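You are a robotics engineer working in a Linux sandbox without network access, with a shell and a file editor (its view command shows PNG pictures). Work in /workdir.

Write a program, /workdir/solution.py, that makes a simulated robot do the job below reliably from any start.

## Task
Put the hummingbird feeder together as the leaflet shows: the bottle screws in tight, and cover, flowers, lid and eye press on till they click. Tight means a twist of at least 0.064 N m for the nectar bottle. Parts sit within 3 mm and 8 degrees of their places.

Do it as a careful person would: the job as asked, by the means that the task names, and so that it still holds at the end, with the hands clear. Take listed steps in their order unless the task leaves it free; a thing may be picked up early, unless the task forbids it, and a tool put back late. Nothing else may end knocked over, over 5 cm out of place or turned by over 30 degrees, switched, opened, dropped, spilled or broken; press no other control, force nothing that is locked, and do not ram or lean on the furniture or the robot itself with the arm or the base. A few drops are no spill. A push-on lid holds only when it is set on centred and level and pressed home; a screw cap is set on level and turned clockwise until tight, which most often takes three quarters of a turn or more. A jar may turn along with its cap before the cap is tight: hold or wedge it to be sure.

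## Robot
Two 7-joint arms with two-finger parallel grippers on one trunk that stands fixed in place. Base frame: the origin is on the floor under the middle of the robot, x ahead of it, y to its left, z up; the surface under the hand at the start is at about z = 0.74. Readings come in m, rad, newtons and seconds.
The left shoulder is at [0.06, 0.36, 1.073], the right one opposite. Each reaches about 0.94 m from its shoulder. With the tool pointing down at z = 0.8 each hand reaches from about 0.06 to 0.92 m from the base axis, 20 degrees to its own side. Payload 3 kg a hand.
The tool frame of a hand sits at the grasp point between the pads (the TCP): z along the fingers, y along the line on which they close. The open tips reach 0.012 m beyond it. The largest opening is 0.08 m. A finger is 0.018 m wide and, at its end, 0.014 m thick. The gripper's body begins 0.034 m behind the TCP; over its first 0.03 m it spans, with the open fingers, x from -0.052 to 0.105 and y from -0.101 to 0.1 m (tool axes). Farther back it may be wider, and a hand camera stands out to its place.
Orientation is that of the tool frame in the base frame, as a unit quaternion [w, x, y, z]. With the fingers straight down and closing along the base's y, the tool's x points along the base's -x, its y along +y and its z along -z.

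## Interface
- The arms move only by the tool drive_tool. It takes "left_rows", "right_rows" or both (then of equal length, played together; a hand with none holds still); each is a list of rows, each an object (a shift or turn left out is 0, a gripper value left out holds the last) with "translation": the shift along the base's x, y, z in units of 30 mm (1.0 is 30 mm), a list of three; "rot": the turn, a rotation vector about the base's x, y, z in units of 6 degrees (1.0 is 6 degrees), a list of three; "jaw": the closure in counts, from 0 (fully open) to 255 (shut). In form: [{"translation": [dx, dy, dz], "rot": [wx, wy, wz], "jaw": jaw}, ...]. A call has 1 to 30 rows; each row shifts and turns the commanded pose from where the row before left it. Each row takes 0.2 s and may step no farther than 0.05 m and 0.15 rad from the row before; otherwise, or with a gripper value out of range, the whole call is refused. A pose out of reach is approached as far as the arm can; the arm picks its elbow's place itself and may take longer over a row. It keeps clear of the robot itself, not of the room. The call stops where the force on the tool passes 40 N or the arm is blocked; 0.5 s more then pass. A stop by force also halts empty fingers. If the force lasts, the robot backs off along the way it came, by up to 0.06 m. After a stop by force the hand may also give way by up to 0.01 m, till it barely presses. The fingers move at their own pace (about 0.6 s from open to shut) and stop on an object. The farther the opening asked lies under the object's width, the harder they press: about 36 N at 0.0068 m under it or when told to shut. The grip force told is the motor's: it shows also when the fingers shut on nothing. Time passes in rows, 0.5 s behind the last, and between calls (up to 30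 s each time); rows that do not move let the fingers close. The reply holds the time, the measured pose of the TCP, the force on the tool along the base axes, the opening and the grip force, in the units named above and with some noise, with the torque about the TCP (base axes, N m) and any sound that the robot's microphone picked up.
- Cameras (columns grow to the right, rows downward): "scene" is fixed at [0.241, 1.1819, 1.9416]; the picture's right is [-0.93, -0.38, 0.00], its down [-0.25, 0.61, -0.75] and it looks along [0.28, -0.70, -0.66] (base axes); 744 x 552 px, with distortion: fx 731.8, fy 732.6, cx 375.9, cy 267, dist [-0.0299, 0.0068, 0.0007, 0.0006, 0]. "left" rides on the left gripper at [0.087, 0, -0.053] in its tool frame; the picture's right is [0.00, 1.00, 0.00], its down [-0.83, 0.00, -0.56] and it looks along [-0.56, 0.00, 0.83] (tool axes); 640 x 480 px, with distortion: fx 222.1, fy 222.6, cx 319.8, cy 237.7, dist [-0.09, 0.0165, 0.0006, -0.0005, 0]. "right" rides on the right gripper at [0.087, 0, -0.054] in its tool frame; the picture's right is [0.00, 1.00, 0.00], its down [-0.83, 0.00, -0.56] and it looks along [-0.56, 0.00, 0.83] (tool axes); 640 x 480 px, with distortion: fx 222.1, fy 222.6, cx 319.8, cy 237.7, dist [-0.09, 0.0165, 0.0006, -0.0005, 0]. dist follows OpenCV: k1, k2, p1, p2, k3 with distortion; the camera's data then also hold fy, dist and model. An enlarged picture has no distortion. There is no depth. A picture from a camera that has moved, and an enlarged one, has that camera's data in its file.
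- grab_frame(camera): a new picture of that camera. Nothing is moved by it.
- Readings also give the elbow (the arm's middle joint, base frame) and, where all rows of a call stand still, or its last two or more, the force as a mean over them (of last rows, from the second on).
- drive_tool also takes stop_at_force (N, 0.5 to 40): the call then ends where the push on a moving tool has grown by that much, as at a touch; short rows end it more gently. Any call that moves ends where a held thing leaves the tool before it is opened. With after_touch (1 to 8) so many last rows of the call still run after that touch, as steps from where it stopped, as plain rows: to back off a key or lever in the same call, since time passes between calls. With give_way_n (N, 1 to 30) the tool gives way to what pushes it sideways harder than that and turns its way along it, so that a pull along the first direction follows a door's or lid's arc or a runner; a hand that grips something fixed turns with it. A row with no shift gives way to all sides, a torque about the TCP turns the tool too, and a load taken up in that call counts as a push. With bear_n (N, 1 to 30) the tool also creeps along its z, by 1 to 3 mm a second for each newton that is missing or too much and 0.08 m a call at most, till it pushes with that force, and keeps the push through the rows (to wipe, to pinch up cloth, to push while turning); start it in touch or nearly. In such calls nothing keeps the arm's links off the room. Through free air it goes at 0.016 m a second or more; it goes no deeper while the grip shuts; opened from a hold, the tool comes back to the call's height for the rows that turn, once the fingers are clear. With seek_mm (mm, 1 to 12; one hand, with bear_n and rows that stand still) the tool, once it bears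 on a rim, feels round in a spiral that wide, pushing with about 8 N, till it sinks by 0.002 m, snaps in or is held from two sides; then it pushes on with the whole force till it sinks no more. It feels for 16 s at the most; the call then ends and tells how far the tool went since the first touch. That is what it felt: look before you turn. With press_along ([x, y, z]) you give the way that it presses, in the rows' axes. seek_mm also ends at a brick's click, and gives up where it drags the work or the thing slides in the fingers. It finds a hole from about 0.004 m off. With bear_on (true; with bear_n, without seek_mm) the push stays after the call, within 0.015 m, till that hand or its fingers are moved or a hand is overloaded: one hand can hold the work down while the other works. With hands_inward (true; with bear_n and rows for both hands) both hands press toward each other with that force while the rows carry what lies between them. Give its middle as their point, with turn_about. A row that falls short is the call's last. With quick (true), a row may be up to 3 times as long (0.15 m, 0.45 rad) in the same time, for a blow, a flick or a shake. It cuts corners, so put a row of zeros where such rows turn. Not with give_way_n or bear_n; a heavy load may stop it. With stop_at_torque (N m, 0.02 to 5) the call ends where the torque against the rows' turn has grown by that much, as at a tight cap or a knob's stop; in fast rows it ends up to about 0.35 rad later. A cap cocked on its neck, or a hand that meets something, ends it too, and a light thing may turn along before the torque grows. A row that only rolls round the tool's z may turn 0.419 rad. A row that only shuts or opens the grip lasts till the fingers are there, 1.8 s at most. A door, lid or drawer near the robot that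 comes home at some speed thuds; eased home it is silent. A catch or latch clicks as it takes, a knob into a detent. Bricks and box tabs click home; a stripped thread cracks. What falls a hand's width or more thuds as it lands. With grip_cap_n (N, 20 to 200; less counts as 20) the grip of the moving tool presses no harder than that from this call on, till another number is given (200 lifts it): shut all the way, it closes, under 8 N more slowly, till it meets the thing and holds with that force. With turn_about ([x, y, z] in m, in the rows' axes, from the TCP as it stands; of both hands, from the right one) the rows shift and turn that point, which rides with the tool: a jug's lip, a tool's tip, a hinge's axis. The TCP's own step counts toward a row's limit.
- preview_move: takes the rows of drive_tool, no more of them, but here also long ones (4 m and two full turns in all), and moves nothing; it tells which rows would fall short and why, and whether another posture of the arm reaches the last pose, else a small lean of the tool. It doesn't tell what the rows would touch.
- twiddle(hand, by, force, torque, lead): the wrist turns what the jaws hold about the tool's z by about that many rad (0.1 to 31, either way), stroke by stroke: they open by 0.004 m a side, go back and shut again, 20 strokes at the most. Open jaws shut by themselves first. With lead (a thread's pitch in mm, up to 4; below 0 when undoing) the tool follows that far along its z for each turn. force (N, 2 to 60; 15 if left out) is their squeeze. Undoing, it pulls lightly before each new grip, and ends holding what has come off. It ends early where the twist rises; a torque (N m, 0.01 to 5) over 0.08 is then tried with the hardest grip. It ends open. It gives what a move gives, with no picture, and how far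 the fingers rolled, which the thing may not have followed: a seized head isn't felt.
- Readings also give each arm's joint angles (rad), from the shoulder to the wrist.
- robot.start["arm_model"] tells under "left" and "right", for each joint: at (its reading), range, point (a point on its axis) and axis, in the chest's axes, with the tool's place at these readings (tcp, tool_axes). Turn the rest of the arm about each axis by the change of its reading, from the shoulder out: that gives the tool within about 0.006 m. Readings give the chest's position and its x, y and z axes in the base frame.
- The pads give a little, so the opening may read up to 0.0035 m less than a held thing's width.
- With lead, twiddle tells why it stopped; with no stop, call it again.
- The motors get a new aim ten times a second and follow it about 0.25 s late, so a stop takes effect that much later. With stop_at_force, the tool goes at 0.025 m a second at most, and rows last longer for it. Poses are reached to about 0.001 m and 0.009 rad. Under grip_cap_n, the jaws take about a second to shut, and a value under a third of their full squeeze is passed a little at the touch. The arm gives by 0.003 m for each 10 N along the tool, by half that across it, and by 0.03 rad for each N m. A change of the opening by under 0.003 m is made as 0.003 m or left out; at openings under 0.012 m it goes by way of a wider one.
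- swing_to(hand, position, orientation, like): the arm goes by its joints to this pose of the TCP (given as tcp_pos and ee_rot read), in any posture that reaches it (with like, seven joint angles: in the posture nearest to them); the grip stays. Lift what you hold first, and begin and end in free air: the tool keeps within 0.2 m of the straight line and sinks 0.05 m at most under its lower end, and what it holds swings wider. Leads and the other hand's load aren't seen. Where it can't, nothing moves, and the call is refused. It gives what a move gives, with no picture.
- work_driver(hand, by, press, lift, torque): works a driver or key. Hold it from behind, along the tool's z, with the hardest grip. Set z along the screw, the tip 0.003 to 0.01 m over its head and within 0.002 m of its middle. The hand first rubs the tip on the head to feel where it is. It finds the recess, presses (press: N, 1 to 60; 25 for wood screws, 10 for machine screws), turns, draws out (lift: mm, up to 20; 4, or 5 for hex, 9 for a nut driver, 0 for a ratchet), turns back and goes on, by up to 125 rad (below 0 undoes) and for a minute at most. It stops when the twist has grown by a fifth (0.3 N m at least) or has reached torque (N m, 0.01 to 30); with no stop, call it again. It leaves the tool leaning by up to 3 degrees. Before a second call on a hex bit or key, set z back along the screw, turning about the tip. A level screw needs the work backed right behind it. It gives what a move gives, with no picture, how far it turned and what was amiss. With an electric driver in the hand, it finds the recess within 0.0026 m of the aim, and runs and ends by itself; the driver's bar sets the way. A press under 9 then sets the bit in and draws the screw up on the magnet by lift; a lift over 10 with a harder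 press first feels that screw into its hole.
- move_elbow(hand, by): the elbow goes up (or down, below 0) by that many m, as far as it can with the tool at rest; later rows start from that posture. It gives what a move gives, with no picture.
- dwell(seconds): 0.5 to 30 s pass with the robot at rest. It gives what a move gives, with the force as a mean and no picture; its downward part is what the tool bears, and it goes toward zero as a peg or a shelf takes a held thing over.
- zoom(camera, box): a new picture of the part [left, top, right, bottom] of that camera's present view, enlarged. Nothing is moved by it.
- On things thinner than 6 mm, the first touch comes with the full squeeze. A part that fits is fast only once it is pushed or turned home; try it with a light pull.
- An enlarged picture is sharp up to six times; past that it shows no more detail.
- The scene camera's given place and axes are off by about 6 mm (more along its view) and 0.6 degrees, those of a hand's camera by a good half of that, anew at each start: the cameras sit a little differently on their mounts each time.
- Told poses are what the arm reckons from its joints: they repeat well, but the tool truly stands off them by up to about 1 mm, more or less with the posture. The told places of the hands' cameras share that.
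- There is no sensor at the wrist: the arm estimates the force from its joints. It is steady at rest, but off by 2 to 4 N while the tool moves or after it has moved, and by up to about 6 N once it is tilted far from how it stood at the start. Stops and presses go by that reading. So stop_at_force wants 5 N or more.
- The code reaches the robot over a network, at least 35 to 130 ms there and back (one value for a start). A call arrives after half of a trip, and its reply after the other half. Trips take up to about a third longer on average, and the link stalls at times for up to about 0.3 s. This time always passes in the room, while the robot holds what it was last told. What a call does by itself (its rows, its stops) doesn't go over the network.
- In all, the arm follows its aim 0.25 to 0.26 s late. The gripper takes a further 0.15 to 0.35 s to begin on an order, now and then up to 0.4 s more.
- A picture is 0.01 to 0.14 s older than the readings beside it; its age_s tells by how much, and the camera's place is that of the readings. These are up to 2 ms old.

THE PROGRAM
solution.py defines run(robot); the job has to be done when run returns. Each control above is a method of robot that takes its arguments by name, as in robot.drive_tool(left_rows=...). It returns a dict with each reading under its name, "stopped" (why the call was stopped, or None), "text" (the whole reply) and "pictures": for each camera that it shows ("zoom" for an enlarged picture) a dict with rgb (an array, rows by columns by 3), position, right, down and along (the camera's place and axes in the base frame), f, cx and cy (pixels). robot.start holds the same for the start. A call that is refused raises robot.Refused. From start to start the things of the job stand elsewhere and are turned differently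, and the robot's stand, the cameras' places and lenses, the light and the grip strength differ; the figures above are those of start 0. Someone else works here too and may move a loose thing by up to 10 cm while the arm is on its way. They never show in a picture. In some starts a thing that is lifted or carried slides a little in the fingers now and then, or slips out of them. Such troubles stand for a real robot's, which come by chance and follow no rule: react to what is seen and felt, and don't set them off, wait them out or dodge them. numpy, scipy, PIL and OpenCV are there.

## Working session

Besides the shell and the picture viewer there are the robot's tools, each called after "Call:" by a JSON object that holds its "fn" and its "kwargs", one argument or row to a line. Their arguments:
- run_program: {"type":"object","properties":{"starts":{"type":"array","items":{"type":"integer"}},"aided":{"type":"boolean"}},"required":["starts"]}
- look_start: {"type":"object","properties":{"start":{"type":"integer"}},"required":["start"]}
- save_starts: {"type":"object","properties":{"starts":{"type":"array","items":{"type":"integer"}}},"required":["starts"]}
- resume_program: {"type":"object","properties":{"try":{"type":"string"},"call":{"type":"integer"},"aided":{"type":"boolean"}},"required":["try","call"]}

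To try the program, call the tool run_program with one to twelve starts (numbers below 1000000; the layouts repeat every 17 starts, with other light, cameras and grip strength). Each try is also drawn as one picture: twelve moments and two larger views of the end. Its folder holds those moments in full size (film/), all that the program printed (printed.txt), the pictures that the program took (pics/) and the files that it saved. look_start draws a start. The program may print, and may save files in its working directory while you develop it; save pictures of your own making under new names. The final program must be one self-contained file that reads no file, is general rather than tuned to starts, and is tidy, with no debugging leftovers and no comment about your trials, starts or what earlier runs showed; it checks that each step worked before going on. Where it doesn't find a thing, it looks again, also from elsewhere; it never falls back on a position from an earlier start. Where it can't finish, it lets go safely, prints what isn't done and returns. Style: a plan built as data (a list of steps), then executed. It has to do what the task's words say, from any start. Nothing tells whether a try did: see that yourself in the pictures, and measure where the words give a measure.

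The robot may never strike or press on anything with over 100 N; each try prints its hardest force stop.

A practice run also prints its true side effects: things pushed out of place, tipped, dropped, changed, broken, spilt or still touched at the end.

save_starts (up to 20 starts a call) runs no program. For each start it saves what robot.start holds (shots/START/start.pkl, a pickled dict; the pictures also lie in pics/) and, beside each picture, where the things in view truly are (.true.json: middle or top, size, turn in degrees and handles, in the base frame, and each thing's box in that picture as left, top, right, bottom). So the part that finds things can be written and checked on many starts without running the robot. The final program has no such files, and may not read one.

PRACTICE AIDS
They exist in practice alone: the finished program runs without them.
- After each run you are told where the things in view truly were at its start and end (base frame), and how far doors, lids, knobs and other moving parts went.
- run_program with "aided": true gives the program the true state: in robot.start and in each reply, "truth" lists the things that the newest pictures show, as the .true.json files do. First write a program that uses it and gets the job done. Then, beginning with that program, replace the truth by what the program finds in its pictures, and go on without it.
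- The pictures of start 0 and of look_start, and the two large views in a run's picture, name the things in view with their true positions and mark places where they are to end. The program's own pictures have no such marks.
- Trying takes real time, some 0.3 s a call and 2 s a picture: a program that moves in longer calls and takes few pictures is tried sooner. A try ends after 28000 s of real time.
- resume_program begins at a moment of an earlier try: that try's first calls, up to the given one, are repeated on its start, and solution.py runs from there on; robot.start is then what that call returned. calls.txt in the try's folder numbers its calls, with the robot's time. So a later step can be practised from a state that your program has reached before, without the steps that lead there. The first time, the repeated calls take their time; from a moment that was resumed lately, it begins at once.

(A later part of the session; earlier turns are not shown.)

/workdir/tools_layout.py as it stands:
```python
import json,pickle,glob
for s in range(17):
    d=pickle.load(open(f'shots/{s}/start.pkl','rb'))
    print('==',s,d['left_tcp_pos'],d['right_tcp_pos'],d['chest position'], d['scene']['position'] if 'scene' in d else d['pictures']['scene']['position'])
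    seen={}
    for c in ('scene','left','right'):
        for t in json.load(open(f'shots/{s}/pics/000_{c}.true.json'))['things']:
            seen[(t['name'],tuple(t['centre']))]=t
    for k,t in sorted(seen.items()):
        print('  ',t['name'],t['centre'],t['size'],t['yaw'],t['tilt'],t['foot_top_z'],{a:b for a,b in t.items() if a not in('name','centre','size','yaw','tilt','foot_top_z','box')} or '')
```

View /workdir/start0/pics/000_scene.png

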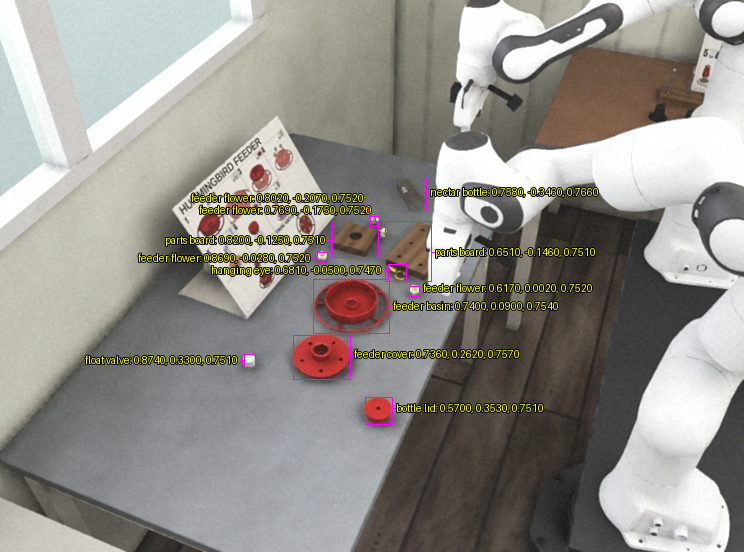

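```bash
cd /workdir && python3 -c "
import pickle,numpy as np
np.set_printoptions(precision=6,suppress=True,linewidth=170)
D=pickle.load(open('runs/006_start12/data.pkl','rb'))
for d in D[:2]+D[6:9]:
    print({k:v for k,v in d.items() if k!='pic'})
    print({k:(v.shape if k=='rgb' else v) for k,v in d['pic'].items()})
s=pickle.load(open('shots/3/start.pkl','rb'))
print(s.keys())
for c,p in s['pictures'].items(): print(c,{k:(v.shape if k=='rgb' else v) for k,v in p.items()})
print(s['arm_model'])
print(s['text'])
"; cat dev/e4.py; df -h /workdir | tail -1
```

```text
{'tag': 'fing', 'hand': 'left', 'tcp': [0.5997, 0.6002, 0.8607], 'rot': [0.0, -0.002, 1.0, -0.001], 'gap': 0.0, 'X': None, 'state': {'stopped': None, 'text': '2.05 times; it has an f, cx and cy of its own', 'clock': 7.9, 'left_tcp_pos': [0.5997, 0.6002, 0.8607], 'left_ee_rot': [0.0, -0.002, 1.0, -0.001], 'left_wrist_force': [-1.2, -0.1, -0.3], 'left_ft_torque': [0.15, -0.15, 0.1], 'left_finger_gap': 0.0, 'left_grip_force': 25.5, 'left_joint angles': [-0.258, 0.436, -0.161, 2.066, 0.113, 0.648, -0.494], 'left_elbow': [0.2569, 0.426, 1.3249], 'right_tcp_pos': [0.5, -0.4499, 1.0006], 'right_ee_rot': [0.0, 0.0, 1.0, 0.0], 'right_wrist_force': [0.6, -2.7, -2.5], 'right_ft_torque': [0.35, 0.24, -0.12], 'right_finger_gap': 0.08, 'right_grip_force': 0.0, 'right_joint angles': [0.016, -0.204, -0.216, 2.492, -0.058, 0.85, -0.157], 'right_elbow': [0.0749, -0.3769, 1.3991], 'chest position': [0.0001, -0.0001, 1.0731], 'chest axes': [[1.0, 0.0, 0.0], [0.0, 1.0, 0.0], [0.0, 0.0, 1.0]], 'arm_model': {'left': {'at': [0.06929, -0.32568, 0.08029, 2.61956, 0.03595, 0.84701, 0.12392], 'range': [[-2.86234, 2.86234], [-1.72788, 1.72788], [-2.86234, 2.86234], [0.10472, 3.03687], [-2.86234, 2.86234], [-0.57596, 3.12414], [-3.64774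, 2.07694]], 'point': [[0.06, 0.36, 0.0], [0.06, 0.36, 0.0], [-0.0409, 0.367, 0.2994], [0.0364, 0.355, 0.3257], [0.3758, 0.3103, 0.1332], [0.3758, 0.3103, 0.1332], [0.4632, 0.2995, 0.0262]], 'axis': [[0.0, 0.0, -1.0], [0.0693, 0.9976, 0.0], [0.3192, -0.0222, -0.9474], [0.1449, 0.9891, 0.0257], [-0.7437, 0.0918, 0.6622], [0.1214, 0.9926, -0.0012], [0.0, 0.0012, 1.0]], 'slides': [False, False, False, False, False, False, False], 'tcp': [0.4632, 0.2993, -0.0738], 'tool_axes': [[-1.0, -0.0022, 0.0], [-0.0022, 1.0, -0.0012], [0.0, -0.0012, -1.0]]}, 'right': {'at': [0.24976, -0.16197, 0.08692, 2.30541, 0.01676, 0.99728, 0.32638], 'range': [[-2.86234, 2.86234], [-1.72788, 1.72788], [-2.86234, 2.86234], [0.10472, 3.03687], [-2.86234, 2.86234], [-0.57596, 3.12414], [-3.64774, 2.07694]], 'point': [[0.06, -0.36, 0.0], [0.06, -0.36, 0.0], [0.0106, -0.3726, 0.3119], [0.0874, -0.3456, 0.3251], [0.435, -0.2265, 0.1862], [0.435, -0.2265, 0.1862], [0.5184, -0.1983, 0.0792]], 'axis': [[0.0, 0.0, 1.0], [-0.2472, 0.969, 0.0], [-0.1563, -0.0399, 0.9869], [-0.3292, 0.9442, -0.014], [0.7958, 0.2694, -0.5423], [-0.3207, 0.9472, 0.0001], [0.0003, 0.0002, -1.0]], 'slides': [False, False, False, False, False, False, False], 'tcp': [0.5184, -0.1983, -0.0208], 'tool_axes': [[-1.0, 0.0, -0.0003], [0.0, 1.0, 0.0002], [0.0003, 0.0002, -1.0]]}}, "right joints allow a turn about the tool's z of": [2.269, -4.189], "left joints allow a turn about the tool's z of": [3.84, -3.142], 'left_mean force': [-1.21, -0.02, -0.36], 'right_mean force': [0.66, -2.6, -2.5], '2.05 times; it has an f, cx and cy of its own': ''}}
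{'position': array([0.5134, 0.5995, 0.914 ]), 'right': array([-0.0002,  1.    , -0.0002]), 'down': array([0.8268, 0.0003, 0.5625]), 'along': array([ 0.5625, -0.0002, -0.8268]), 'f': 456.3, 'cx': 318.7, 'cy': -4.6, 'age_s': 0.022, 'rgb': (480, 640, 3)}
{'tag': 'fing', 'hand': 'left', 'tcp': [0.5997, 0.6002, 0.8607], 'rot': [0.0, -0.002, 1.0, -0.001], 'gap': 0.0, 'X': None, 'state': {'stopped': None, 'text': '3.67 times; it has an f, cx and cy of its own', 'clock': 7.9, 'left_tcp_pos': [0.5997, 0.6002, 0.8607], 'left_ee_rot': [0.0, -0.002, 1.0, -0.001], 'left_wrist_force': [-1.2, -0.1, -0.3], 'left_ft_torque': [0.15, -0.15, 0.1], 'left_finger_gap': 0.0, 'left_grip_force': 25.5, 'left_joint angles': [-0.258, 0.436, -0.161, 2.066, 0.113, 0.648, -0.494], 'left_elbow': [0.2569, 0.426, 1.3249], 'right_tcp_pos': [0.5, -0.4499, 1.0006], 'right_ee_rot': [0.0, 0.0, 1.0, 0.0], 'right_wrist_force': [0.6, -2.7, -2.5], 'right_ft_torque': [0.35, 0.24, -0.12], 'right_finger_gap': 0.08, 'right_grip_force': 0.0, 'right_joint angles': [0.016, -0.204, -0.216, 2.492, -0.058, 0.85, -0.157], 'right_elbow': [0.0749, -0.3769, 1.3991], 'chest position': [0.0001, -0.0001, 1.0731], 'chest axes': [[1.0, 0.0, 0.0], [0.0, 1.0, 0.0], [0.0, 0.0, 1.0]], 'arm_model': {'left': {'at': [0.06929, -0.32568, 0.08029, 2.61956, 0.03595, 0.84701, 0.12392], 'range': [[-2.86234, 2.86234], [-1.72788, 1.72788], [-2.86234, 2.86234], [0.10472, 3.03687], [-2.86234, 2.86234], [-0.57596, 3.12414], [-3.64774, 2.07694]], 'point': [[0.06, 0.36, 0.0], [0.06, 0.36, 0.0], [-0.0409, 0.367, 0.2994], [0.0364, 0.355, 0.3257], [0.3758, 0.3103, 0.1332], [0.3758, 0.3103, 0.1332], [0.4632, 0.2995, 0.0262]], 'axis': [[0.0, 0.0, -1.0], [0.0693, 0.9976, 0.0], [0.3192, -0.0222, -0.9474], [0.1449, 0.9891, 0.0257], [-0.7437, 0.0918, 0.6622], [0.1214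, 0.9926, -0.0012], [0.0, 0.0012, 1.0]], 'slides': [False, False, False, False, False, False, False], 'tcp': [0.4632, 0.2993, -0.0738], 'tool_axes': [[-1.0, -0.0022, 0.0], [-0.0022, 1.0, -0.0012], [0.0, -0.0012, -1.0]]}, 'right': {'at': [0.24976, -0.16197, 0.08692, 2.30541, 0.01676, 0.99728, 0.32638], 'range': [[-2.86234, 2.86234], [-1.72788, 1.72788], [-2.86234, 2.86234], [0.10472, 3.03687], [-2.86234, 2.86234], [-0.57596, 3.12414], [-3.64774, 2.07694]], 'point': [[0.06, -0.36, 0.0], [0.06, -0.36, 0.0], [0.0106, -0.3726, 0.3119], [0.0874, -0.3456, 0.3251], [0.435, -0.2265, 0.1862], [0.435, -0.2265, 0.1862], [0.5184, -0.1983, 0.0792]], 'axis': [[0.0, 0.0, 1.0], [-0.2472, 0.969, 0.0], [-0.1563, -0.0399, 0.9869], [-0.3292, 0.9442, -0.014], [0.7958, 0.2694, -0.5423], [-0.3207, 0.9472, 0.0001], [0.0003, 0.0002, -1.0]], 'slides': [False, False, False, False, False, False, False], 'tcp': [0.5184, -0.1983, -0.0208], 'tool_axes': [[-1.0, 0.0, -0.0003], [0.0, 1.0, 0.0002], [0.0003, 0.0002, -1.0]]}}, "right joints allow a turn about the tool's z of": [2.269, -4.189], "left joints allow a turn about the tool's z of": [3.84, -3.142], 'left_mean force': [-1.21, -0.02, -0.36], 'right_mean force': [0.66, -2.6, -2.5], '2.05 times; it has an f, cx and cy of its own': '', '3.67 times; it has an f, cx and cy of its own': ''}}
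{'position': array([0.5134, 0.5995, 0.914 ]), 'right': array([-0.0002,  1.    , -0.0002]), 'down': array([0.8268, 0.0003, 0.5625]), 'along': array([ 0.5625, -0.0002, -0.8268]), 'f': 814.2, 'cx': 318.5, 'cy': -192.3, 'age_s': 0.025, 'rgb': (480, 640, 3)}
{'tag': 'cover', 'hand': 'left', 'tcp': [0.6424, 0.2571, 0.837], 'rot': [-0.001, -0.499, 0.866, -0.002], 'gap': 0.08, 'X': array([0.632, 0.239, 0.757]), 'state': {'stopped': None, 'text': '2.13 times; it has an f, cx and cy of its own', 'clock': 22.9, 'left_tcp_pos': [0.6424, 0.2571, 0.837], 'left_ee_rot': [-0.001, -0.499, 0.866, -0.002], 'left_wrist_force': [-2.7, -1.8, 1.1], 'left_ft_torque': [0.14, -0.27, 0.12], 'left_finger_gap': 0.08, 'left_grip_force': 0.1, 'left_joint angles': [0.351, 0.487, -0.175, 2.063, 0.152, 0.604, 1.117], 'left_elbow': [0.271, 0.2981, 1.3139], 'right_tcp_pos': [0.4999, -0.4494, 1.0005], 'right_ee_rot': [0.0, 0.0, 1.0, 0.0], 'right_wrist_force': [2.1, -1.4, -2.7], 'right_ft_torque': [0.21, 0.38, 0.05], 'right_finger_gap': 0.08, 'right_grip_force': 0.1, 'right_joint angles': [0.017, -0.206, -0.216, 2.492, -0.058, 0.852, -0.157], 'right_elbow': [0.0749, -0.3769, 1.3991], 'chest position': [0.0001, -0.0001, 1.0731], 'chest axes': [[1.0, 0.0, 0.0], [0.0, 1.0, 0.0], [0.0, 0.0, 1.0]], 'arm_model': {'left': {'at': [0.06929, -0.32568, 0.08029, 2.61956, 0.03595, 0.84701, 0.12392], 'range': [[-2.86234, 2.86234], [-1.72788, 1.72788], [-2.86234, 2.86234], [0.10472, 3.03687], [-2.86234, 2.86234], [-0.57596, 3.12414], [-3.64774, 2.07694]], 'point': [[0.06, 0.36, 0.0], [0.06, 0.36, 0.0], [-0.0409, 0.367, 0.2994], [0.0364, 0.355, 0.3257], [0.3758, 0.3103, 0.1332], [0.3758, 0.3103, 0.1332], [0.4632, 0.2995, 0.0262]], 'axis': [[0.0, 0.0, -1.0], [0.0693, 0.9976, 0.0], [0.3192, -0.0222, -0.9474], [0.1449, 0.9891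, 0.0257], [-0.7437, 0.0918, 0.6622], [0.1214, 0.9926, -0.0012], [0.0, 0.0012, 1.0]], 'slides': [False, False, False, False, False, False, False], 'tcp': [0.4632, 0.2993, -0.0738], 'tool_axes': [[-1.0, -0.0022, 0.0], [-0.0022, 1.0, -0.0012], [0.0, -0.0012, -1.0]]}, 'right': {'at': [0.24976, -0.16197, 0.08692, 2.30541, 0.01676, 0.99728, 0.32638], 'range': [[-2.86234, 2.86234], [-1.72788, 1.72788], [-2.86234, 2.86234], [0.10472, 3.03687], [-2.86234, 2.86234], [-0.57596, 3.12414], [-3.64774, 2.07694]], 'point': [[0.06, -0.36, 0.0], [0.06, -0.36, 0.0], [0.0106, -0.3726, 0.3119], [0.0874, -0.3456, 0.3251], [0.435, -0.2265, 0.1862], [0.435, -0.2265, 0.1862], [0.5184, -0.1983, 0.0792]], 'axis': [[0.0, 0.0, 1.0], [-0.2472, 0.969, 0.0], [-0.1563, -0.0399, 0.9869], [-0.3292, 0.9442, -0.014], [0.7958, 0.2694, -0.5423], [-0.3207, 0.9472, 0.0001], [0.0003, 0.0002, -1.0]], 'slides': [False, False, False, False, False, False, False], 'tcp': [0.5184, -0.1983, -0.0208], 'tool_axes': [[-1.0, 0.0, -0.0003], [0.0, 1.0, 0.0002], [0.0003, 0.0002, -1.0]]}}, "right joints allow a turn about the tool's z of": [2.269, -4.189], "left joints allow a turn about the tool's z of": [5.411, -1.396], 'left_mean force': [-2.71, -1.77, 1.16], 'right_mean force': [2.05, -1.44, -2.72], '2.05 times; it has an f, cx and cy of its own': '', '3.67 times; it has an f, cx and cy of its own': '', '2.11 times; it has an f, cx and cy of its own': '', '2.88 times; it has an f, cx and cy of its own': '', '2.13 times; it has an f, cx and cy of its own': ''}}
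{'position': array([0.599 , 0.1818, 0.891 ]), 'right': array([-0.864 ,  0.5034, -0.002 ]), 'down': array([0.4161, 0.7166, 0.5599]), 'along': array([ 0.2833,  0.4829, -0.8286]), 'f': 473.0, 'cx': 318.9, 'cy': 314.5, 'age_s': 0.031, 'rgb': (480, 640, 3)}
{'tag': 'cover', 'hand': 'left', 'tcp': [0.6245, 0.258, 0.837], 'rot': [0.001, 0.819, -0.574, 0.0], 'gap': 0.08, 'X': array([0.632, 0.239, 0.757]), 'state': {'stopped': None, 'text': '2.13 times; it has an f, cx and cy of its own', 'clock': 26.0, 'left_tcp_pos': [0.6245, 0.258, 0.837], 'left_ee_rot': [0.001, 0.819, -0.574, 0.0], 'left_wrist_force': [-1.6, -1.3, 1.2], 'left_ft_torque': [0.2, -0.09, 0.02], 'left_finger_gap': 0.08, 'left_grip_force': 0.0, 'left_joint angles': [0.527, 0.469, -0.34, 2.126, 0.279, 0.588, 1.906], 'left_elbow': [0.2568, 0.277, 1.3201], 'right_tcp_pos': [0.4999, -0.4494, 1.0006], 'right_ee_rot': [0.0, 0.0, 1.0, 0.0], 'right_wrist_force': [2.6, -0.8, -2.6], 'right_ft_torque': [0.17, 0.44, 0.06], 'right_finger_gap': 0.08, 'right_grip_force': 0.1, 'right_joint angles': [0.017, -0.206, -0.216, 2.492, -0.058, 0.852, -0.157], 'right_elbow': [0.0749, -0.3769, 1.3991], 'chest position': [0.0001, -0.0001, 1.0731], 'chest axes': [[1.0, 0.0, 0.0], [0.0, 1.0, 0.0], [0.0, 0.0, 1.0]], 'arm_model': {'left': {'at': [0.06929, -0.32568, 0.08029, 2.61956, 0.03595, 0.84701, 0.12392], 'range': [[-2.86234, 2.86234], [-1.72788, 1.72788], [-2.86234, 2.86234], [0.10472, 3.03687], [-2.86234, 2.86234], [-0.57596, 3.12414], [-3.64774, 2.07694]], 'point': [[0.06, 0.36, 0.0], [0.06, 0.36, 0.0], [-0.0409, 0.367, 0.2994], [0.0364, 0.355, 0.3257], [0.3758, 0.3103, 0.1332], [0.3758, 0.3103, 0.1332], [0.4632, 0.2995, 0.0262]], 'axis': [[0.0, 0.0, -1.0], [0.0693, 0.9976, 0.0], [0.3192, -0.0222, -0.9474], [0.1449, 0.9891, 0.0257], [-0.7437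, 0.0918, 0.6622], [0.1214, 0.9926, -0.0012], [0.0, 0.0012, 1.0]], 'slides': [False, False, False, False, False, False, False], 'tcp': [0.4632, 0.2993, -0.0738], 'tool_axes': [[-1.0, -0.0022, 0.0], [-0.0022, 1.0, -0.0012], [0.0, -0.0012, -1.0]]}, 'right': {'at': [0.24976, -0.16197, 0.08692, 2.30541, 0.01676, 0.99728, 0.32638], 'range': [[-2.86234, 2.86234], [-1.72788, 1.72788], [-2.86234, 2.86234], [0.10472, 3.03687], [-2.86234, 2.86234], [-0.57596, 3.12414], [-3.64774, 2.07694]], 'point': [[0.06, -0.36, 0.0], [0.06, -0.36, 0.0], [0.0106, -0.3726, 0.3119], [0.0874, -0.3456, 0.3251], [0.435, -0.2265, 0.1862], [0.435, -0.2265, 0.1862], [0.5184, -0.1983, 0.0792]], 'axis': [[0.0, 0.0, 1.0], [-0.2472, 0.969, 0.0], [-0.1563, -0.0399, 0.9869], [-0.3292, 0.9442, -0.014], [0.7958, 0.2694, -0.5423], [-0.3207, 0.9472, 0.0001], [0.0003, 0.0002, -1.0]], 'slides': [False, False, False, False, False, False, False], 'tcp': [0.5184, -0.1983, -0.0208], 'tool_axes': [[-1.0, 0.0, -0.0003], [0.0, 1.0, 0.0002], [0.0003, 0.0002, -1.0]]}}, "right joints allow a turn about the tool's z of": [2.269, -4.189], "left joints allow a turn about the tool's z of": [6.283, -0.698], 'left_mean force': [-1.58, -1.26, 1.21], 'right_mean force': [2.51, -0.77, -2.58], '2.05 times; it has an f, cx and cy of its own': '', '3.67 times; it has an f, cx and cy of its own': '', '2.11 times; it has an f, cx and cy of its own': '', '2.88 times; it has an f, cx and cy of its own': '', '2.13 times; it has an f, cx and cy of its own': ''}}
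{'position': array([0.6544, 0.1759, 0.8905]), 'right': array([-0.9409, -0.3388, -0.0001]), 'down': array([-0.2806,  0.779 ,  0.5607]), 'along': array([-0.1899,  0.5276, -0.828 ]), 'f': 473.1, 'cx': 321.3, 'cy': 314.5, 'age_s': 0.032, 'rgb': (480, 640, 3)}
{'tag': 'cover', 'hand': 'left', 'tcp': [0.6829, 0.2565, 0.8432], 'rot': [-0.186, -0.49, 0.845, 0.109], 'gap': 0.08, 'X': array([0.632, 0.239, 0.757]), 'state': {'stopped': None, 'text': '2.37 times; it has an f, cx and cy of its own', 'clock': 29.1, 'left_tcp_pos': [0.6829, 0.2565, 0.8432], 'left_ee_rot': [-0.186, -0.49, 0.845, 0.109], 'left_wrist_force': [-1.3, 0.6, 1.6], 'left_ft_torque': [-0.05, -0.13, 0.09], 'left_finger_gap': 0.08, 'left_grip_force': 0.1, 'left_joint angles': [0.26, 0.799, -0.148, 1.429, 0.166, 1.356, 1.112], 'left_elbow': [0.3372, 0.2989, 1.2349], 'right_tcp_pos': [0.4999, -0.4495, 1.0005], 'right_ee_rot': [0.0, 0.0, 1.0, 0.0], 'right_wrist_force': [1.8, -0.3, -2.4], 'right_ft_torque': [0.06, 0.36, 0.11], 'right_finger_gap': 0.08, 'right_grip_force': 0.0, 'right_joint angles': [0.017, -0.206, -0.216, 2.492, -0.058, 0.852, -0.157], 'right_elbow': [0.0749, -0.3769, 1.3991], 'chest position': [0.0001, -0.0001, 1.0731], 'chest axes': [[1.0, 0.0, 0.0], [0.0, 1.0, 0.0], [0.0, 0.0, 1.0]], 'arm_model': {'left': {'at': [0.06929, -0.32568, 0.08029, 2.61956, 0.03595, 0.84701, 0.12392], 'range': [[-2.86234, 2.86234], [-1.72788, 1.72788], [-2.86234, 2.86234], [0.10472, 3.03687], [-2.86234, 2.86234], [-0.57596, 3.12414], [-3.64774, 2.07694]], 'point': [[0.06, 0.36, 0.0], [0.06, 0.36, 0.0], [-0.0409, 0.367, 0.2994], [0.0364, 0.355, 0.3257], [0.3758, 0.3103, 0.1332], [0.3758, 0.3103, 0.1332], [0.4632, 0.2995, 0.0262]], 'axis': [[0.0, 0.0, -1.0], [0.0693, 0.9976, 0.0], [0.3192, -0.0222, -0.9474], [0.1449, 0.9891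, 0.0257], [-0.7437, 0.0918, 0.6622], [0.1214, 0.9926, -0.0012], [0.0, 0.0012, 1.0]], 'slides': [False, False, False, False, False, False, False], 'tcp': [0.4632, 0.2993, -0.0738], 'tool_axes': [[-1.0, -0.0022, 0.0], [-0.0022, 1.0, -0.0012], [0.0, -0.0012, -1.0]]}, 'right': {'at': [0.24976, -0.16197, 0.08692, 2.30541, 0.01676, 0.99728, 0.32638], 'range': [[-2.86234, 2.86234], [-1.72788, 1.72788], [-2.86234, 2.86234], [0.10472, 3.03687], [-2.86234, 2.86234], [-0.57596, 3.12414], [-3.64774, 2.07694]], 'point': [[0.06, -0.36, 0.0], [0.06, -0.36, 0.0], [0.0106, -0.3726, 0.3119], [0.0874, -0.3456, 0.3251], [0.435, -0.2265, 0.1862], [0.435, -0.2265, 0.1862], [0.5184, -0.1983, 0.0792]], 'axis': [[0.0, 0.0, 1.0], [-0.2472, 0.969, 0.0], [-0.1563, -0.0399, 0.9869], [-0.3292, 0.9442, -0.014], [0.7958, 0.2694, -0.5423], [-0.3207, 0.9472, 0.0001], [0.0003, 0.0002, -1.0]], 'slides': [False, False, False, False, False, False, False], 'tcp': [0.5184, -0.1983, -0.0208], 'tool_axes': [[-1.0, 0.0, -0.0003], [0.0, 1.0, 0.0002], [0.0003, 0.0002, -1.0]]}}, "right joints allow a turn about the tool's z of": [2.269, -4.189], "left joints allow a turn about the tool's z of": [5.236, -1.047], 'left_mean force': [-1.34, 0.55, 1.55], 'right_mean force': [1.69, -0.33, -2.37], '2.05 times; it has an f, cx and cy of its own': '', '3.67 times; it has an f, cx and cy of its own': '', '2.11 times; it has an f, cx and cy of its own': '', '2.88 times; it has an f, cx and cy of its own': '', '2.13 times; it has an f, cx and cy of its own': '', '2.37 times; it has an f, cx and cy of its own': ''}}
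{'position': array([0.6669, 0.1807, 0.9099]), 'right': array([-0.7862,  0.4979,  0.366 ]), 'down': array([0.6108, 0.7158, 0.3383]), 'along': array([-0.0935,  0.4896, -0.8669]), 'f': 526.7, 'cx': 320.2, 'cy': 351.1, 'age_s': 0.047, 'rgb': (480, 640, 3)}
dict_keys(['stopped', 'text', 'clock', 'left_tcp_pos', 'left_ee_rot', 'left_wrist_force', 'left_ft_torque', 'left_finger_gap', 'left_grip_force', 'left_joint angles', 'left_elbow', 'right_tcp_pos', 'right_ee_rot', 'right_wrist_force', 'right_ft_torque', 'right_finger_gap', 'right_grip_force', 'right_joint angles', 'right_elbow', 'chest position', 'chest axes', 'pictures', 'arm_model'])
scene {'position': array([0.5476, 0.7538, 1.3796]), 'right': array([-0.991 , -0.1341,  0.    ]), 'down': array([-0.0778,  0.575 , -0.8145]), 'along': array([ 0.1092, -0.8071, -0.5802]), 'f': 662.2, 'cx': 375.9, 'cy': 267.0, 'fy': 663.0, 'dist': array([-0.0299,  0.0068,  0.0007,  0.0006,  0.    ]), 'model': 'radial', 'age_s': 0.101, 'rgb': (552, 744, 3)}
right {'position': array([ 0.5492, -0.2793,  1.0569]), 'right': array([ 0.0007,  1.    , -0.0001]), 'down': array([ 0.8256, -0.0004,  0.5643]), 'along': array([ 0.5643, -0.0004, -0.8256]), 'f': 222.1, 'cx': 319.8, 'cy': 237.7, 'fy': 222.6, 'dist': array([-0.09  ,  0.0165,  0.0006, -0.0005,  0.    ]), 'model': 'radial', 'age_s': 0.122, 'rgb': (480, 640, 3)}
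left {'position': array([0.4767, 0.1974, 1.1136]), 'right': array([-0.0012,  1.    , -0.0006]), 'down': array([0.8254, 0.0013, 0.5645]), 'along': array([ 0.5645,  0.0003, -0.8254]), 'f': 222.1, 'cx': 319.8, 'cy': 237.7, 'fy': 222.6, 'dist': array([-0.09  ,  0.0165,  0.0006, -0.0005,  0.    ]), 'model': 'radial', 'age_s': 0.102, 'rgb': (480, 640, 3)}
{'left': {'at': [0.22934, -0.04241, 0.08116, 2.1499, 0.00401, 1.03323, 0.31015], 'range': [[-2.86234, 2.86234], [-1.72788, 1.72788], [-2.86234, 2.86234], [0.10472, 3.03687], [-2.86234, 2.86234], [-0.57596, 3.12414], [-3.64774, 2.07694]], 'point': [[0.06, 0.36, 0.0], [0.06, 0.36, 0.0], [0.0469, 0.363, 0.3157], [0.1254, 0.3379, 0.3192], [0.4799, 0.2246, 0.1937], [0.4799, 0.2246, 0.1937], [0.5639, 0.1979, 0.0868]], 'axis': [[0.0, 0.0, -1.0], [0.2273, 0.9738, 0.0], [0.0413, -0.0097, -0.9991], [0.3054, 0.9522, 0.0034], [-0.8188, 0.2608, 0.5114], [0.3034, 0.9529, 0.0], [-0.0007, 0.0003, 1.0]], 'slides': [False, False, False, False, False, False, False], 'tcp': [0.564, 0.1979, -0.0132], 'tool_axes': [[-1.0, -0.0018, -0.0007], [-0.0018, 1.0, -0.0003], [0.0007, -0.0003, -1.0]]}, 'right': {'at': [0.07819, 0.17034, 0.06405, 2.03418, -0.01344, 0.93672, 0.14957], 'range': [[-2.86234, 2.86234], [-1.72788, 1.72788], [-2.86234, 2.86234], [0.10472, 3.03687], [-2.86234, 2.86234], [-0.57596, 3.12414], [-3.64774, 2.07694]], 'point': [[0.06, -0.36, 0.0], [0.06, -0.36, 0.0], [0.1134, -0.3558, 0.3114], [0.1939, -0.3442, 0.2975], [0.5484, -0.292, 0.1367], [0.5484, -0.292, 0.1367], [0.6355, -0.2788, 0.0298]], 'axis': [[0.0, 0.0, 1.0], [-0.0781, 0.9969, 0.0], [0.169, 0.0132, 0.9855], [-0.141, 0.99, 0.0109], [0.7971, 0.12, -0.5919], [-0.1488, 0.9889, 0.0001], [0.0007, 0.0002, -1.0]], 'slides': [False, False, False, False, False, False, False], 'tcp': [0.6356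, -0.2788, -0.0702], 'tool_axes': [[-1.0, 0.0003, -0.0007], [0.0003, 1.0, 0.0002], [0.0007, 0.0002, -1.0]]}}
clock: 0.0
left_tcp_pos: [0.5639, 0.1979, 1.0597]
left_ee_rot: [0.0, -0.001, 1.0, 0.0]
left_wrist_force: [0.0, 0.0, 0.0]
left_ft_torque: [0.0, 0.0, 0.0]
left_finger_gap: 0.0799
left_grip_force: 0.0
left_joint angles: [0.229, -0.042, 0.08, 2.15, 0.003, 1.033, 0.311]
left_elbow: [0.125, 0.3381, 1.3918]
right_tcp_pos: [0.6357, -0.2788, 1.0027]
right_ee_rot: [0.0, 0.0, 1.0, 0.0]
right_wrist_force: [0.0, 0.0, 0.0]
right_ft_torque: [0.0, 0.0, 0.0]
right_finger_gap: 0.0799
right_grip_force: 0.0
right_joint angles: [0.079, 0.171, 0.065, 2.035, -0.014, 0.937, 0.15]
right_elbow: [0.1941, -0.3441, 1.37]
chest position: [-0.0001, -0.0001, 1.073]
chest axes: [[1.0, 0.0, 0.0], [0.0, 1.0, 0.0], [0.0, 0.0, 1.0]]
def run(robot):
    b=B(robot); b.cam('left')
    data=[]
    def snap(tag,h,X,half):
        b.call('dwell',seconds=0.5); r=b.zoom_at(h,X,half); keep(tag,h,r,X)
    def keep(tag,h,r,X=None):
        p=r['pictures']['zoom']
        data.append(dict(tag=tag,hand=h,pic=p,tcp=b.s[h+'_tcp_pos'],rot=b.s[h+'_ee_rot'],gap=b.s[h+'_finger_gap'],X=X,state={k:v for k,v in b.s.items() if k not in('pictures','truth')}))
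    T={t['name']:t for t in b.truth}; truth=b.truth
    b.move('right',[0.5,-0.45,1.0],DOWN)
    b.move('left',[0.60,0.6,0.86],DOWN)
    for g in (0.0,0.03,0.08):
        b.grip('left',g); b.call('dwell',seconds=0.5)
        keep('fing','left',b.call('zoom',camera='left',box=[180,240,460,450]))
        if g<0.01: keep('fing','left',b.call('zoom',camera='left',box=[240,290,400,410]))
    c=np.array(T['feeder cover']['centre'])
    b.move('left',[0.62,0.45,0.93],DOWN)
    for yaw,tx,ty,hh in [(0,0,0,.08),(0,0,0,.14),(60,0,0,.08),(110,0,0,.08),(60,0,25,.1),(0,0,25,.1),(-60,0,0,.08),(-120,0,0,.08),(-170,0,0,.1),(-60,25,0,.1),(0,25,0,.1),(0,0,-25,.1),(0,-25,0,.1)]:
        R=rv(np.radians([tx,ty,0]))@rz(yaw)@DOWN
        b.move('left',c-R@np.array([0.02,0,hh]),R); snap('cover','left',c,0.07)
    b.move('left',[0.62,0.3,0.93],DOWN)
    done=set()
    for t in truth:
        c=np.array(t['centre']); half={'feeder basin':0.1,'float valve':0.02,'bottle lid':0.04,'feeder flower':0.02,'hanging eye':0.035,'nectar bottle':0.07}.get(t['name'])
        if half is None or np.hypot(*(c[:2]-[0.06,0.36]))>0.76 or t['name'] in done: continue
        done.add(t['name'])
        for yaw,off,hh in [(0,0.087,0.07),(0,0,0.07),(40,-0.05,0.045),(90,-0.03,0.06),(0,-0.1,0.05),(-70,-0.06,0.05),(-130,0.0,0.07)]:
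            R=rz(yaw)@DOWN
            b.move('left',c-R@np.array([off,0,hh+(0.05 if half>0.06 else 0)]),R); snap(t['name'],'left',c,half)
        b.move('left',[0.62,0.3,0.93],DOWN)
    if abs(T['feeder cover']['centre'][0]-0.632)<0.002:
        R=rv(np.radians([-56,0,0]))@rz(-90)@DOWN
        b.move('left',[0.6,0.25,1.0],rz(-90)@DOWN); b.move('left',[0.6,0.2,1.1],R)
        for yaw in (0,90,180):
            b.move('right',[0.6,-0.2,0.97],rz(yaw*0.5)@DOWN); b.move('right',[0.6,-0.2,0.97],rz(yaw)@DOWN); snap('hand','left',[0.6,-0.2,1.09],0.19)
    pickle.dump(data,open('data.pkl','wb'))
/dev/vda        252G  1.9G   80G   3% /
```

```bash
cd /workdir && python3 tools_layout.py | awk '/^==/{print} /board|basin/{print}' | cut -c1-170
```

```text
== 0 [0.4802, 0.2018, 1.0303] [0.5873, -0.2801, 1.0596] [-0.0002, 0.0, 1.073] [0.241  1.1819 1.9416]
   feeder basin [0.74, 0.09, 0.754] [0.175, 0.175, 0.028] -90.0 0 [0.74, 0.768] 
   parts board [0.651, -0.146, 0.751] [0.17, 0.11, 0.022] -100.0 0 [0.74, 0.762] 
   parts board [0.82, -0.125, 0.751] [0.09, 0.09, 0.022] -90.0 0 [0.74, 0.762] 
== 1 [0.6065, 0.2935, 1.0052] [0.4845, -0.2291, 1.0124] [-0.0, 0.0, 1.0729] [ 0.5278 -0.0638  1.7629]
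   feeder basin [0.767, -0.004, 0.754] [0.175, 0.175, 0.028] -89.0 0 [0.74, 0.768] 
   parts board [0.632, -0.278, 0.751] [0.17, 0.11, 0.022] -91.0 0 [0.74, 0.762] 
== 2 [0.5921, 0.2028, 1.055] [0.5794, -0.2956, 1.0152] [0.0002, -0.0, 1.0729] [0.1616 0.9074 1.5828]
   feeder basin [0.74, -0.01, 0.754] [0.175, 0.175, 0.028] -90.0 0 [0.74, 0.768] 
   parts board [0.67, -0.255, 0.751] [0.17, 0.11, 0.022] -90.0 0 [0.74, 0.762] 
   parts board [0.82, -0.225, 0.751] [0.09, 0.09, 0.022] -90.0 0 [0.74, 0.762] 
== 3 [0.5639, 0.1979, 1.0597] [0.6357, -0.2788, 1.0027] [-0.0001, -0.0001, 1.073] [0.5476 0.7538 1.3796]
   feeder basin [0.772, 0.007, 0.754] [0.175, 0.175, 0.028] -66.0 0 [0.74, 0.768] 
   parts board [0.693, -0.279, 0.751] [0.17, 0.11, 0.022] -93.0 0 [0.74, 0.762] 
   parts board [0.82, -0.225, 0.751] [0.09, 0.09, 0.022] -90.0 0 [0.74, 0.762] 
== 4 [0.572, 0.3791, 1.0606] [0.6656, -0.1704, 1.0052] [0.0001, 0.0001, 1.0731] [0.292  1.0488 1.6556]
   feeder basin [0.699, 0.156, 0.754] [0.175, 0.175, 0.028] -94.0 0 [0.74, 0.768] 
   parts board [0.67, -0.105, 0.751] [0.17, 0.11, 0.022] -90.0 0 [0.74, 0.762] 
   parts board [0.82, -0.075, 0.751] [0.09, 0.09, 0.022] -90.0 0 [0.74, 0.762] 
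== 5 [0.4852, 0.2409, 1.0842] [0.5602, -0.1932, 1.0048] [0.0, -0.0001, 1.0728] [0.496  0.1583 1.8435]
   feeder basin [0.785, 0.071, 0.754] [0.175, 0.175, 0.028] -114.0 0 [0.74, 0.768] 
   parts board [0.635, -0.172, 0.751] [0.17, 0.11, 0.022] -92.0 0 [0.74, 0.762] 
   parts board [0.82, -0.125, 0.751] [0.09, 0.09, 0.022] -90.0 0 [0.74, 0.762] 
== 6 [0.4633, 0.285, 1.0296] [0.5544, -0.1396, 1.0674] [0.0, -0.0001, 1.0731] [0.6075 0.7195 1.4964]
   feeder basin [0.825, 0.103, 0.754] [0.175, 0.175, 0.028] 94.0 0 [0.74, 0.768] 
   parts board [0.67, -0.155, 0.751] [0.17, 0.11, 0.022] -90.0 0 [0.74, 0.762] 
   parts board [0.82, -0.125, 0.751] [0.09, 0.09, 0.022] -90.0 0 [0.74, 0.762] 
== 7 [0.5624, 0.4087, 1.0655] [0.5037, -0.1387, 1.0373] [0.0001, -0.0001, 1.0729] [0.0519 0.6212 1.4057]
   feeder basin [0.728, 0.246, 0.754] [0.175, 0.175, 0.028] -2.0 0 [0.74, 0.768] 
   parts board [0.67, -0.055, 0.751] [0.17, 0.11, 0.022] -90.0 0 [0.74, 0.762] 
   parts board [0.82, -0.025, 0.751] [0.09, 0.09, 0.022] -90.0 0 [0.74, 0.762] 
== 8 [0.4921, 0.1704, 1.0344] [0.5558, -0.2817, 1.0712] [-0.0, -0.0002, 1.0729] [0.5829 0.4484 1.6763]
   feeder basin [0.818, -0.004, 0.754] [0.175, 0.175, 0.028] -145.0 0 [0.74, 0.768] 
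   parts board [0.685, -0.236, 0.751] [0.17, 0.11, 0.022] -97.0 0 [0.74, 0.762] 
   parts board [0.82, -0.225, 0.751] [0.09, 0.09, 0.022] -90.0 0 [0.74, 0.762] 
== 9 [0.5954, 0.3525, 1.0263] [0.5558, -0.2426, 1.0699] [-0.0, -0.0, 1.0728] [0.3727 0.7635 1.3956]
   feeder basin [0.833, 0.069, 0.754] [0.175, 0.175, 0.028] 163.0 0 [0.74, 0.768] 
   parts board [0.67, -0.155, 0.751] [0.17, 0.11, 0.022] -90.0 0 [0.74, 0.762] 
   parts board [0.82, -0.125, 0.751] [0.09, 0.09, 0.022] -90.0 0 [0.74, 0.762] 
== 10 [0.4857, 0.1719, 1.0437] [0.6031, -0.2611, 1.0198] [-0.0002, -0.0, 1.0728] [0.4914 0.5981 1.5871]
   feeder basin [0.74, 0.058, 0.754] [0.175, 0.175, 0.028] -116.0 0 [0.74, 0.768] 
   parts board [0.67, -0.24, 0.751] [0.17, 0.11, 0.022] -95.0 0 [0.74, 0.762] 
   parts board [0.82, -0.225, 0.751] [0.09, 0.09, 0.022] -90.0 0 [0.74, 0.762] 
== 11 [0.6177, 0.1839, 0.9906] [0.5625, -0.3028, 0.9834] [0.0001, -0.0001, 1.0728] [ 0.527  -0.2555  1.7778]
   feeder basin [0.772, 0.008, 0.754] [0.175, 0.175, 0.028] 24.0 0 [0.74, 0.768] 
   parts board [0.677, -0.244, 0.751] [0.17, 0.11, 0.022] -101.0 0 [0.74, 0.762] 
   parts board [0.82, -0.225, 0.751] [0.09, 0.09, 0.022] -90.0 0 [0.74, 0.762] 
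== 12 [0.4634, 0.2992, 0.999] [0.5186, -0.1982, 1.0521] [0.0001, -0.0001, 1.0731] [0.4043 0.6455 1.5359]
   feeder basin [0.838, 0.201, 0.754] [0.175, 0.175, 0.028] 58.0 0 [0.74, 0.768] 
   parts board [0.72, -0.055, 0.751] [0.17, 0.11, 0.022] -90.0 0 [0.74, 0.762] 
== 13 [0.5111, 0.3269, 1.0371] [0.5191, -0.1258, 1.0035] [-0.0, -0.0, 1.073] [0.4666 0.8777 1.3324]
   feeder basin [0.738, 0.154, 0.754] [0.175, 0.175, 0.028] -92.0 0 [0.74, 0.768] 
   parts board [0.67, -0.105, 0.751] [0.17, 0.11, 0.022] -90.0 0 [0.74, 0.762] 
   parts board [0.82, -0.075, 0.751] [0.09, 0.09, 0.022] -90.0 0 [0.74, 0.762] 
== 14 [0.5688, 0.1365, 1.0] [0.5488, -0.2712, 1.0136] [0.0001, 0.0002, 1.0729] [0.4283 0.3263 2.128 ]
   feeder basin [0.687, -0.024, 0.754] [0.175, 0.175, 0.028] 8.0 0 [0.74, 0.768] 
   parts board [0.67, -0.255, 0.751] [0.17, 0.11, 0.022] -90.0 0 [0.74, 0.762] 
   parts board [0.82, -0.225, 0.751] [0.09, 0.09, 0.022] -90.0 0 [0.74, 0.762] 
== 15 [0.5628, 0.2374, 1.0343] [0.5204, -0.2745, 0.9783] [-0.0, -0.0001, 1.073] [0.6181 0.8096 1.4094]
   feeder basin [0.634, 0.12, 0.754] [0.175, 0.175, 0.028] 178.0 0 [0.74, 0.768] 
   parts board [0.67, -0.155, 0.751] [0.17, 0.11, 0.022] -90.0 0 [0.74, 0.762] 
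   parts board [0.82, -0.125, 0.751] [0.09, 0.09, 0.022] -90.0 0 [0.74, 0.762] 
== 16 [0.4633, 0.2298, 1.0021] [0.5138, -0.1843, 1.0433] [0.0002, 0.0001, 1.0731] [0.5608 0.7309 1.5181]
   feeder basin [0.666, 0.067, 0.754] [0.175, 0.175, 0.028] -4.0 0 [0.74, 0.768] 
   parts board [0.67, -0.155, 0.751] [0.17, 0.11, 0.022] -90.0 0 [0.74, 0.762] 
   parts board [0.82, -0.125, 0.751] [0.09, 0.09, 0.022] -90.0 0 [0.74, 0.762] 
```

```bash
cd /workdir && ls runs/015_start2 runs/015_start2/pics | head -40; cat runs/015_start2/pics/$(ls runs/015_start2/pics | grep zoom | grep json | head -1) | head -c 900; echo; head -12 runs/015_start2/calls.txt | cut -c1-200; cat dev/e6.py | cut -c1-220; grep -l "basin" runs/*/printed.txt
```

```text
runs/015_start2:
calls.txt
data.pkl
film
film.png
pics
printed.txt
solution.py

runs/015_start2/pics:
313_scene.json
313_scene.png
314_left.json
314_left.png
315_right.json
315_right.png
324_zoom.json
324_zoom.png
332_zoom.json
332_zoom.png
334_zoom.json
334_zoom.png
336_scene.json
336_scene.png
338_zoom.json
338_zoom.png
340_scene.json
340_scene.png
342_scene.json
342_scene.png
344_scene.json
344_scene.png
346_zoom.json
346_zoom.png
349_scene.json
349_scene.png
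356_scene.json
356_scene.png
358_zoom.json
358_zoom.png
{"position": [0.6387, -0.2526, 0.8827], "right": [-0.9117, 0.4108, -0.0002], "down": [0.2103, 0.4673, 0.8587], "along": [0.3529, 0.7829, -0.5125], "f": 722.2, "cx": 318.7, "cy": -36.3, "age_s": 0.111}
1 2.0 s drive_tool
2 3.9 s drive_tool
3 5.5 s drive_tool
4 6.7 s dwell
5 6.8 s zoom
6 6.9 s zoom
7 8.2 s drive_tool
8 9.3 s dwell
9 9.5 s zoom
10 10.9 s drive_tool
11 12.0 s dwell
12 12.2 s zoom
def run(robot):
    b=B(robot); b.cam('left'); h='left'; Z=np.array([0,0,1.]); data=[]
    def keep(tag,h,r,X=None):
        data.append(dict(tag=tag,hand=h,pic=r['pictures']['zoom'],tcp=b.s[h+'_tcp_pos'],rot=b.s[h+'_ee_rot'],gap=b.s[h+'_finger_gap'],X=X))
    def snap(tag,h,X,half):
        b.call('dwell',seconds=0.5); keep(tag,h,b.zoom_at(h,X,half),X)
    basin=np.array([.7412,-.0107,.74])
    f=np.array([.704,.158,.74]); R=rz(-46)@DOWN
    b.move(h,f+Z*0.09,R,gap=0.04); b.move(h,f+Z*0.026,R)
    b.say('grip flower',h,b.grip(h,0)); b.move(h,f+Z*0.09); snap('held flower',h,f+Z*0.076,0.02)
    a=np.radians(-82+216); hole=basin+0.043*np.array([np.cos(a),np.sin(a),0])
    b.move(h,hole+Z*0.09,R); b.move(h,hole+Z*0.065,R)
    b.say('flower down',h,b.move(h,hole+Z*0.04,step=0.002,stop_at_force=5)); b.tr('flower')
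    b.say('flower press',h,b.move(h,hole+Z*0.034,step=0.002,stop_at_force=28)); b.tr('flower','basin')
    b.say('open',h,b.grip(h,0.032)); b.move(h,hole+Z*0.12); snap('seated flower',h,hole+Z*0.04,0.03); b.tr('flower','basin')
    b.move(h,[0.6,0.35,0.95],DOWN)
    h='right'; c=np.array([0.553,-0.164,0.766]); n=np.array([np.cos(np.radians(-101)),np.sin(np.radians(-101)),0])
    R0=rz(-101+180)@DOWN   # camera towards the neck
    R=rv(np.cross(Z,n)*-np.radians(35))@R0
    print(R[:,2],R[:,0])
    g=c-n*0.035
    b.move(h,g+Z*0.13,R,gap=0.08); b.move(h,g,R,stop_at_force=10); b.say('grip bottle',h,b.grip(h,0)); b.move(h,g+Z*0.13); b.tr('bottle')
    snap('held bottle',h,c+Z*0.13,0.06)
    Rv=rv(np.cross(Z,n)*np.radians(90))@R
    b.move(h,g+Z*0.20,Rv); b.tr('bottle')
    b.move(h,basin+Z*0.18); b.tr('bottle'); snap('held bottle',h,basin+Z*0.09,0.05)
    b.move('left',[0.70,0.2,0.85],rz(-100)@rv([0,np.radians(-40),0])@DOWN); snap('held bottle side','left',basin+Z*0.13,0.075)
    b.say('bottle down',h,b.move(h,basin+Z*0.11,step=0.003,stop_at_force=5)); b.tr('bottle','basin');snap('held bottle side','left',basin+Z*0.05,0.04)
    pickle.dump(data,open('data.pkl','wb'))
runs/002_start16/printed.txt
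runs/005_start4/printed.txt
runs/007_start2/printed.txt
runs/008_start2/printed.txt
runs/009_start2/printed.txt
runs/010_start2/printed.txt
runs/011_start2/printed.txt
runs/015_start2/printed.txt
runs/016_start2/printed.txt
```

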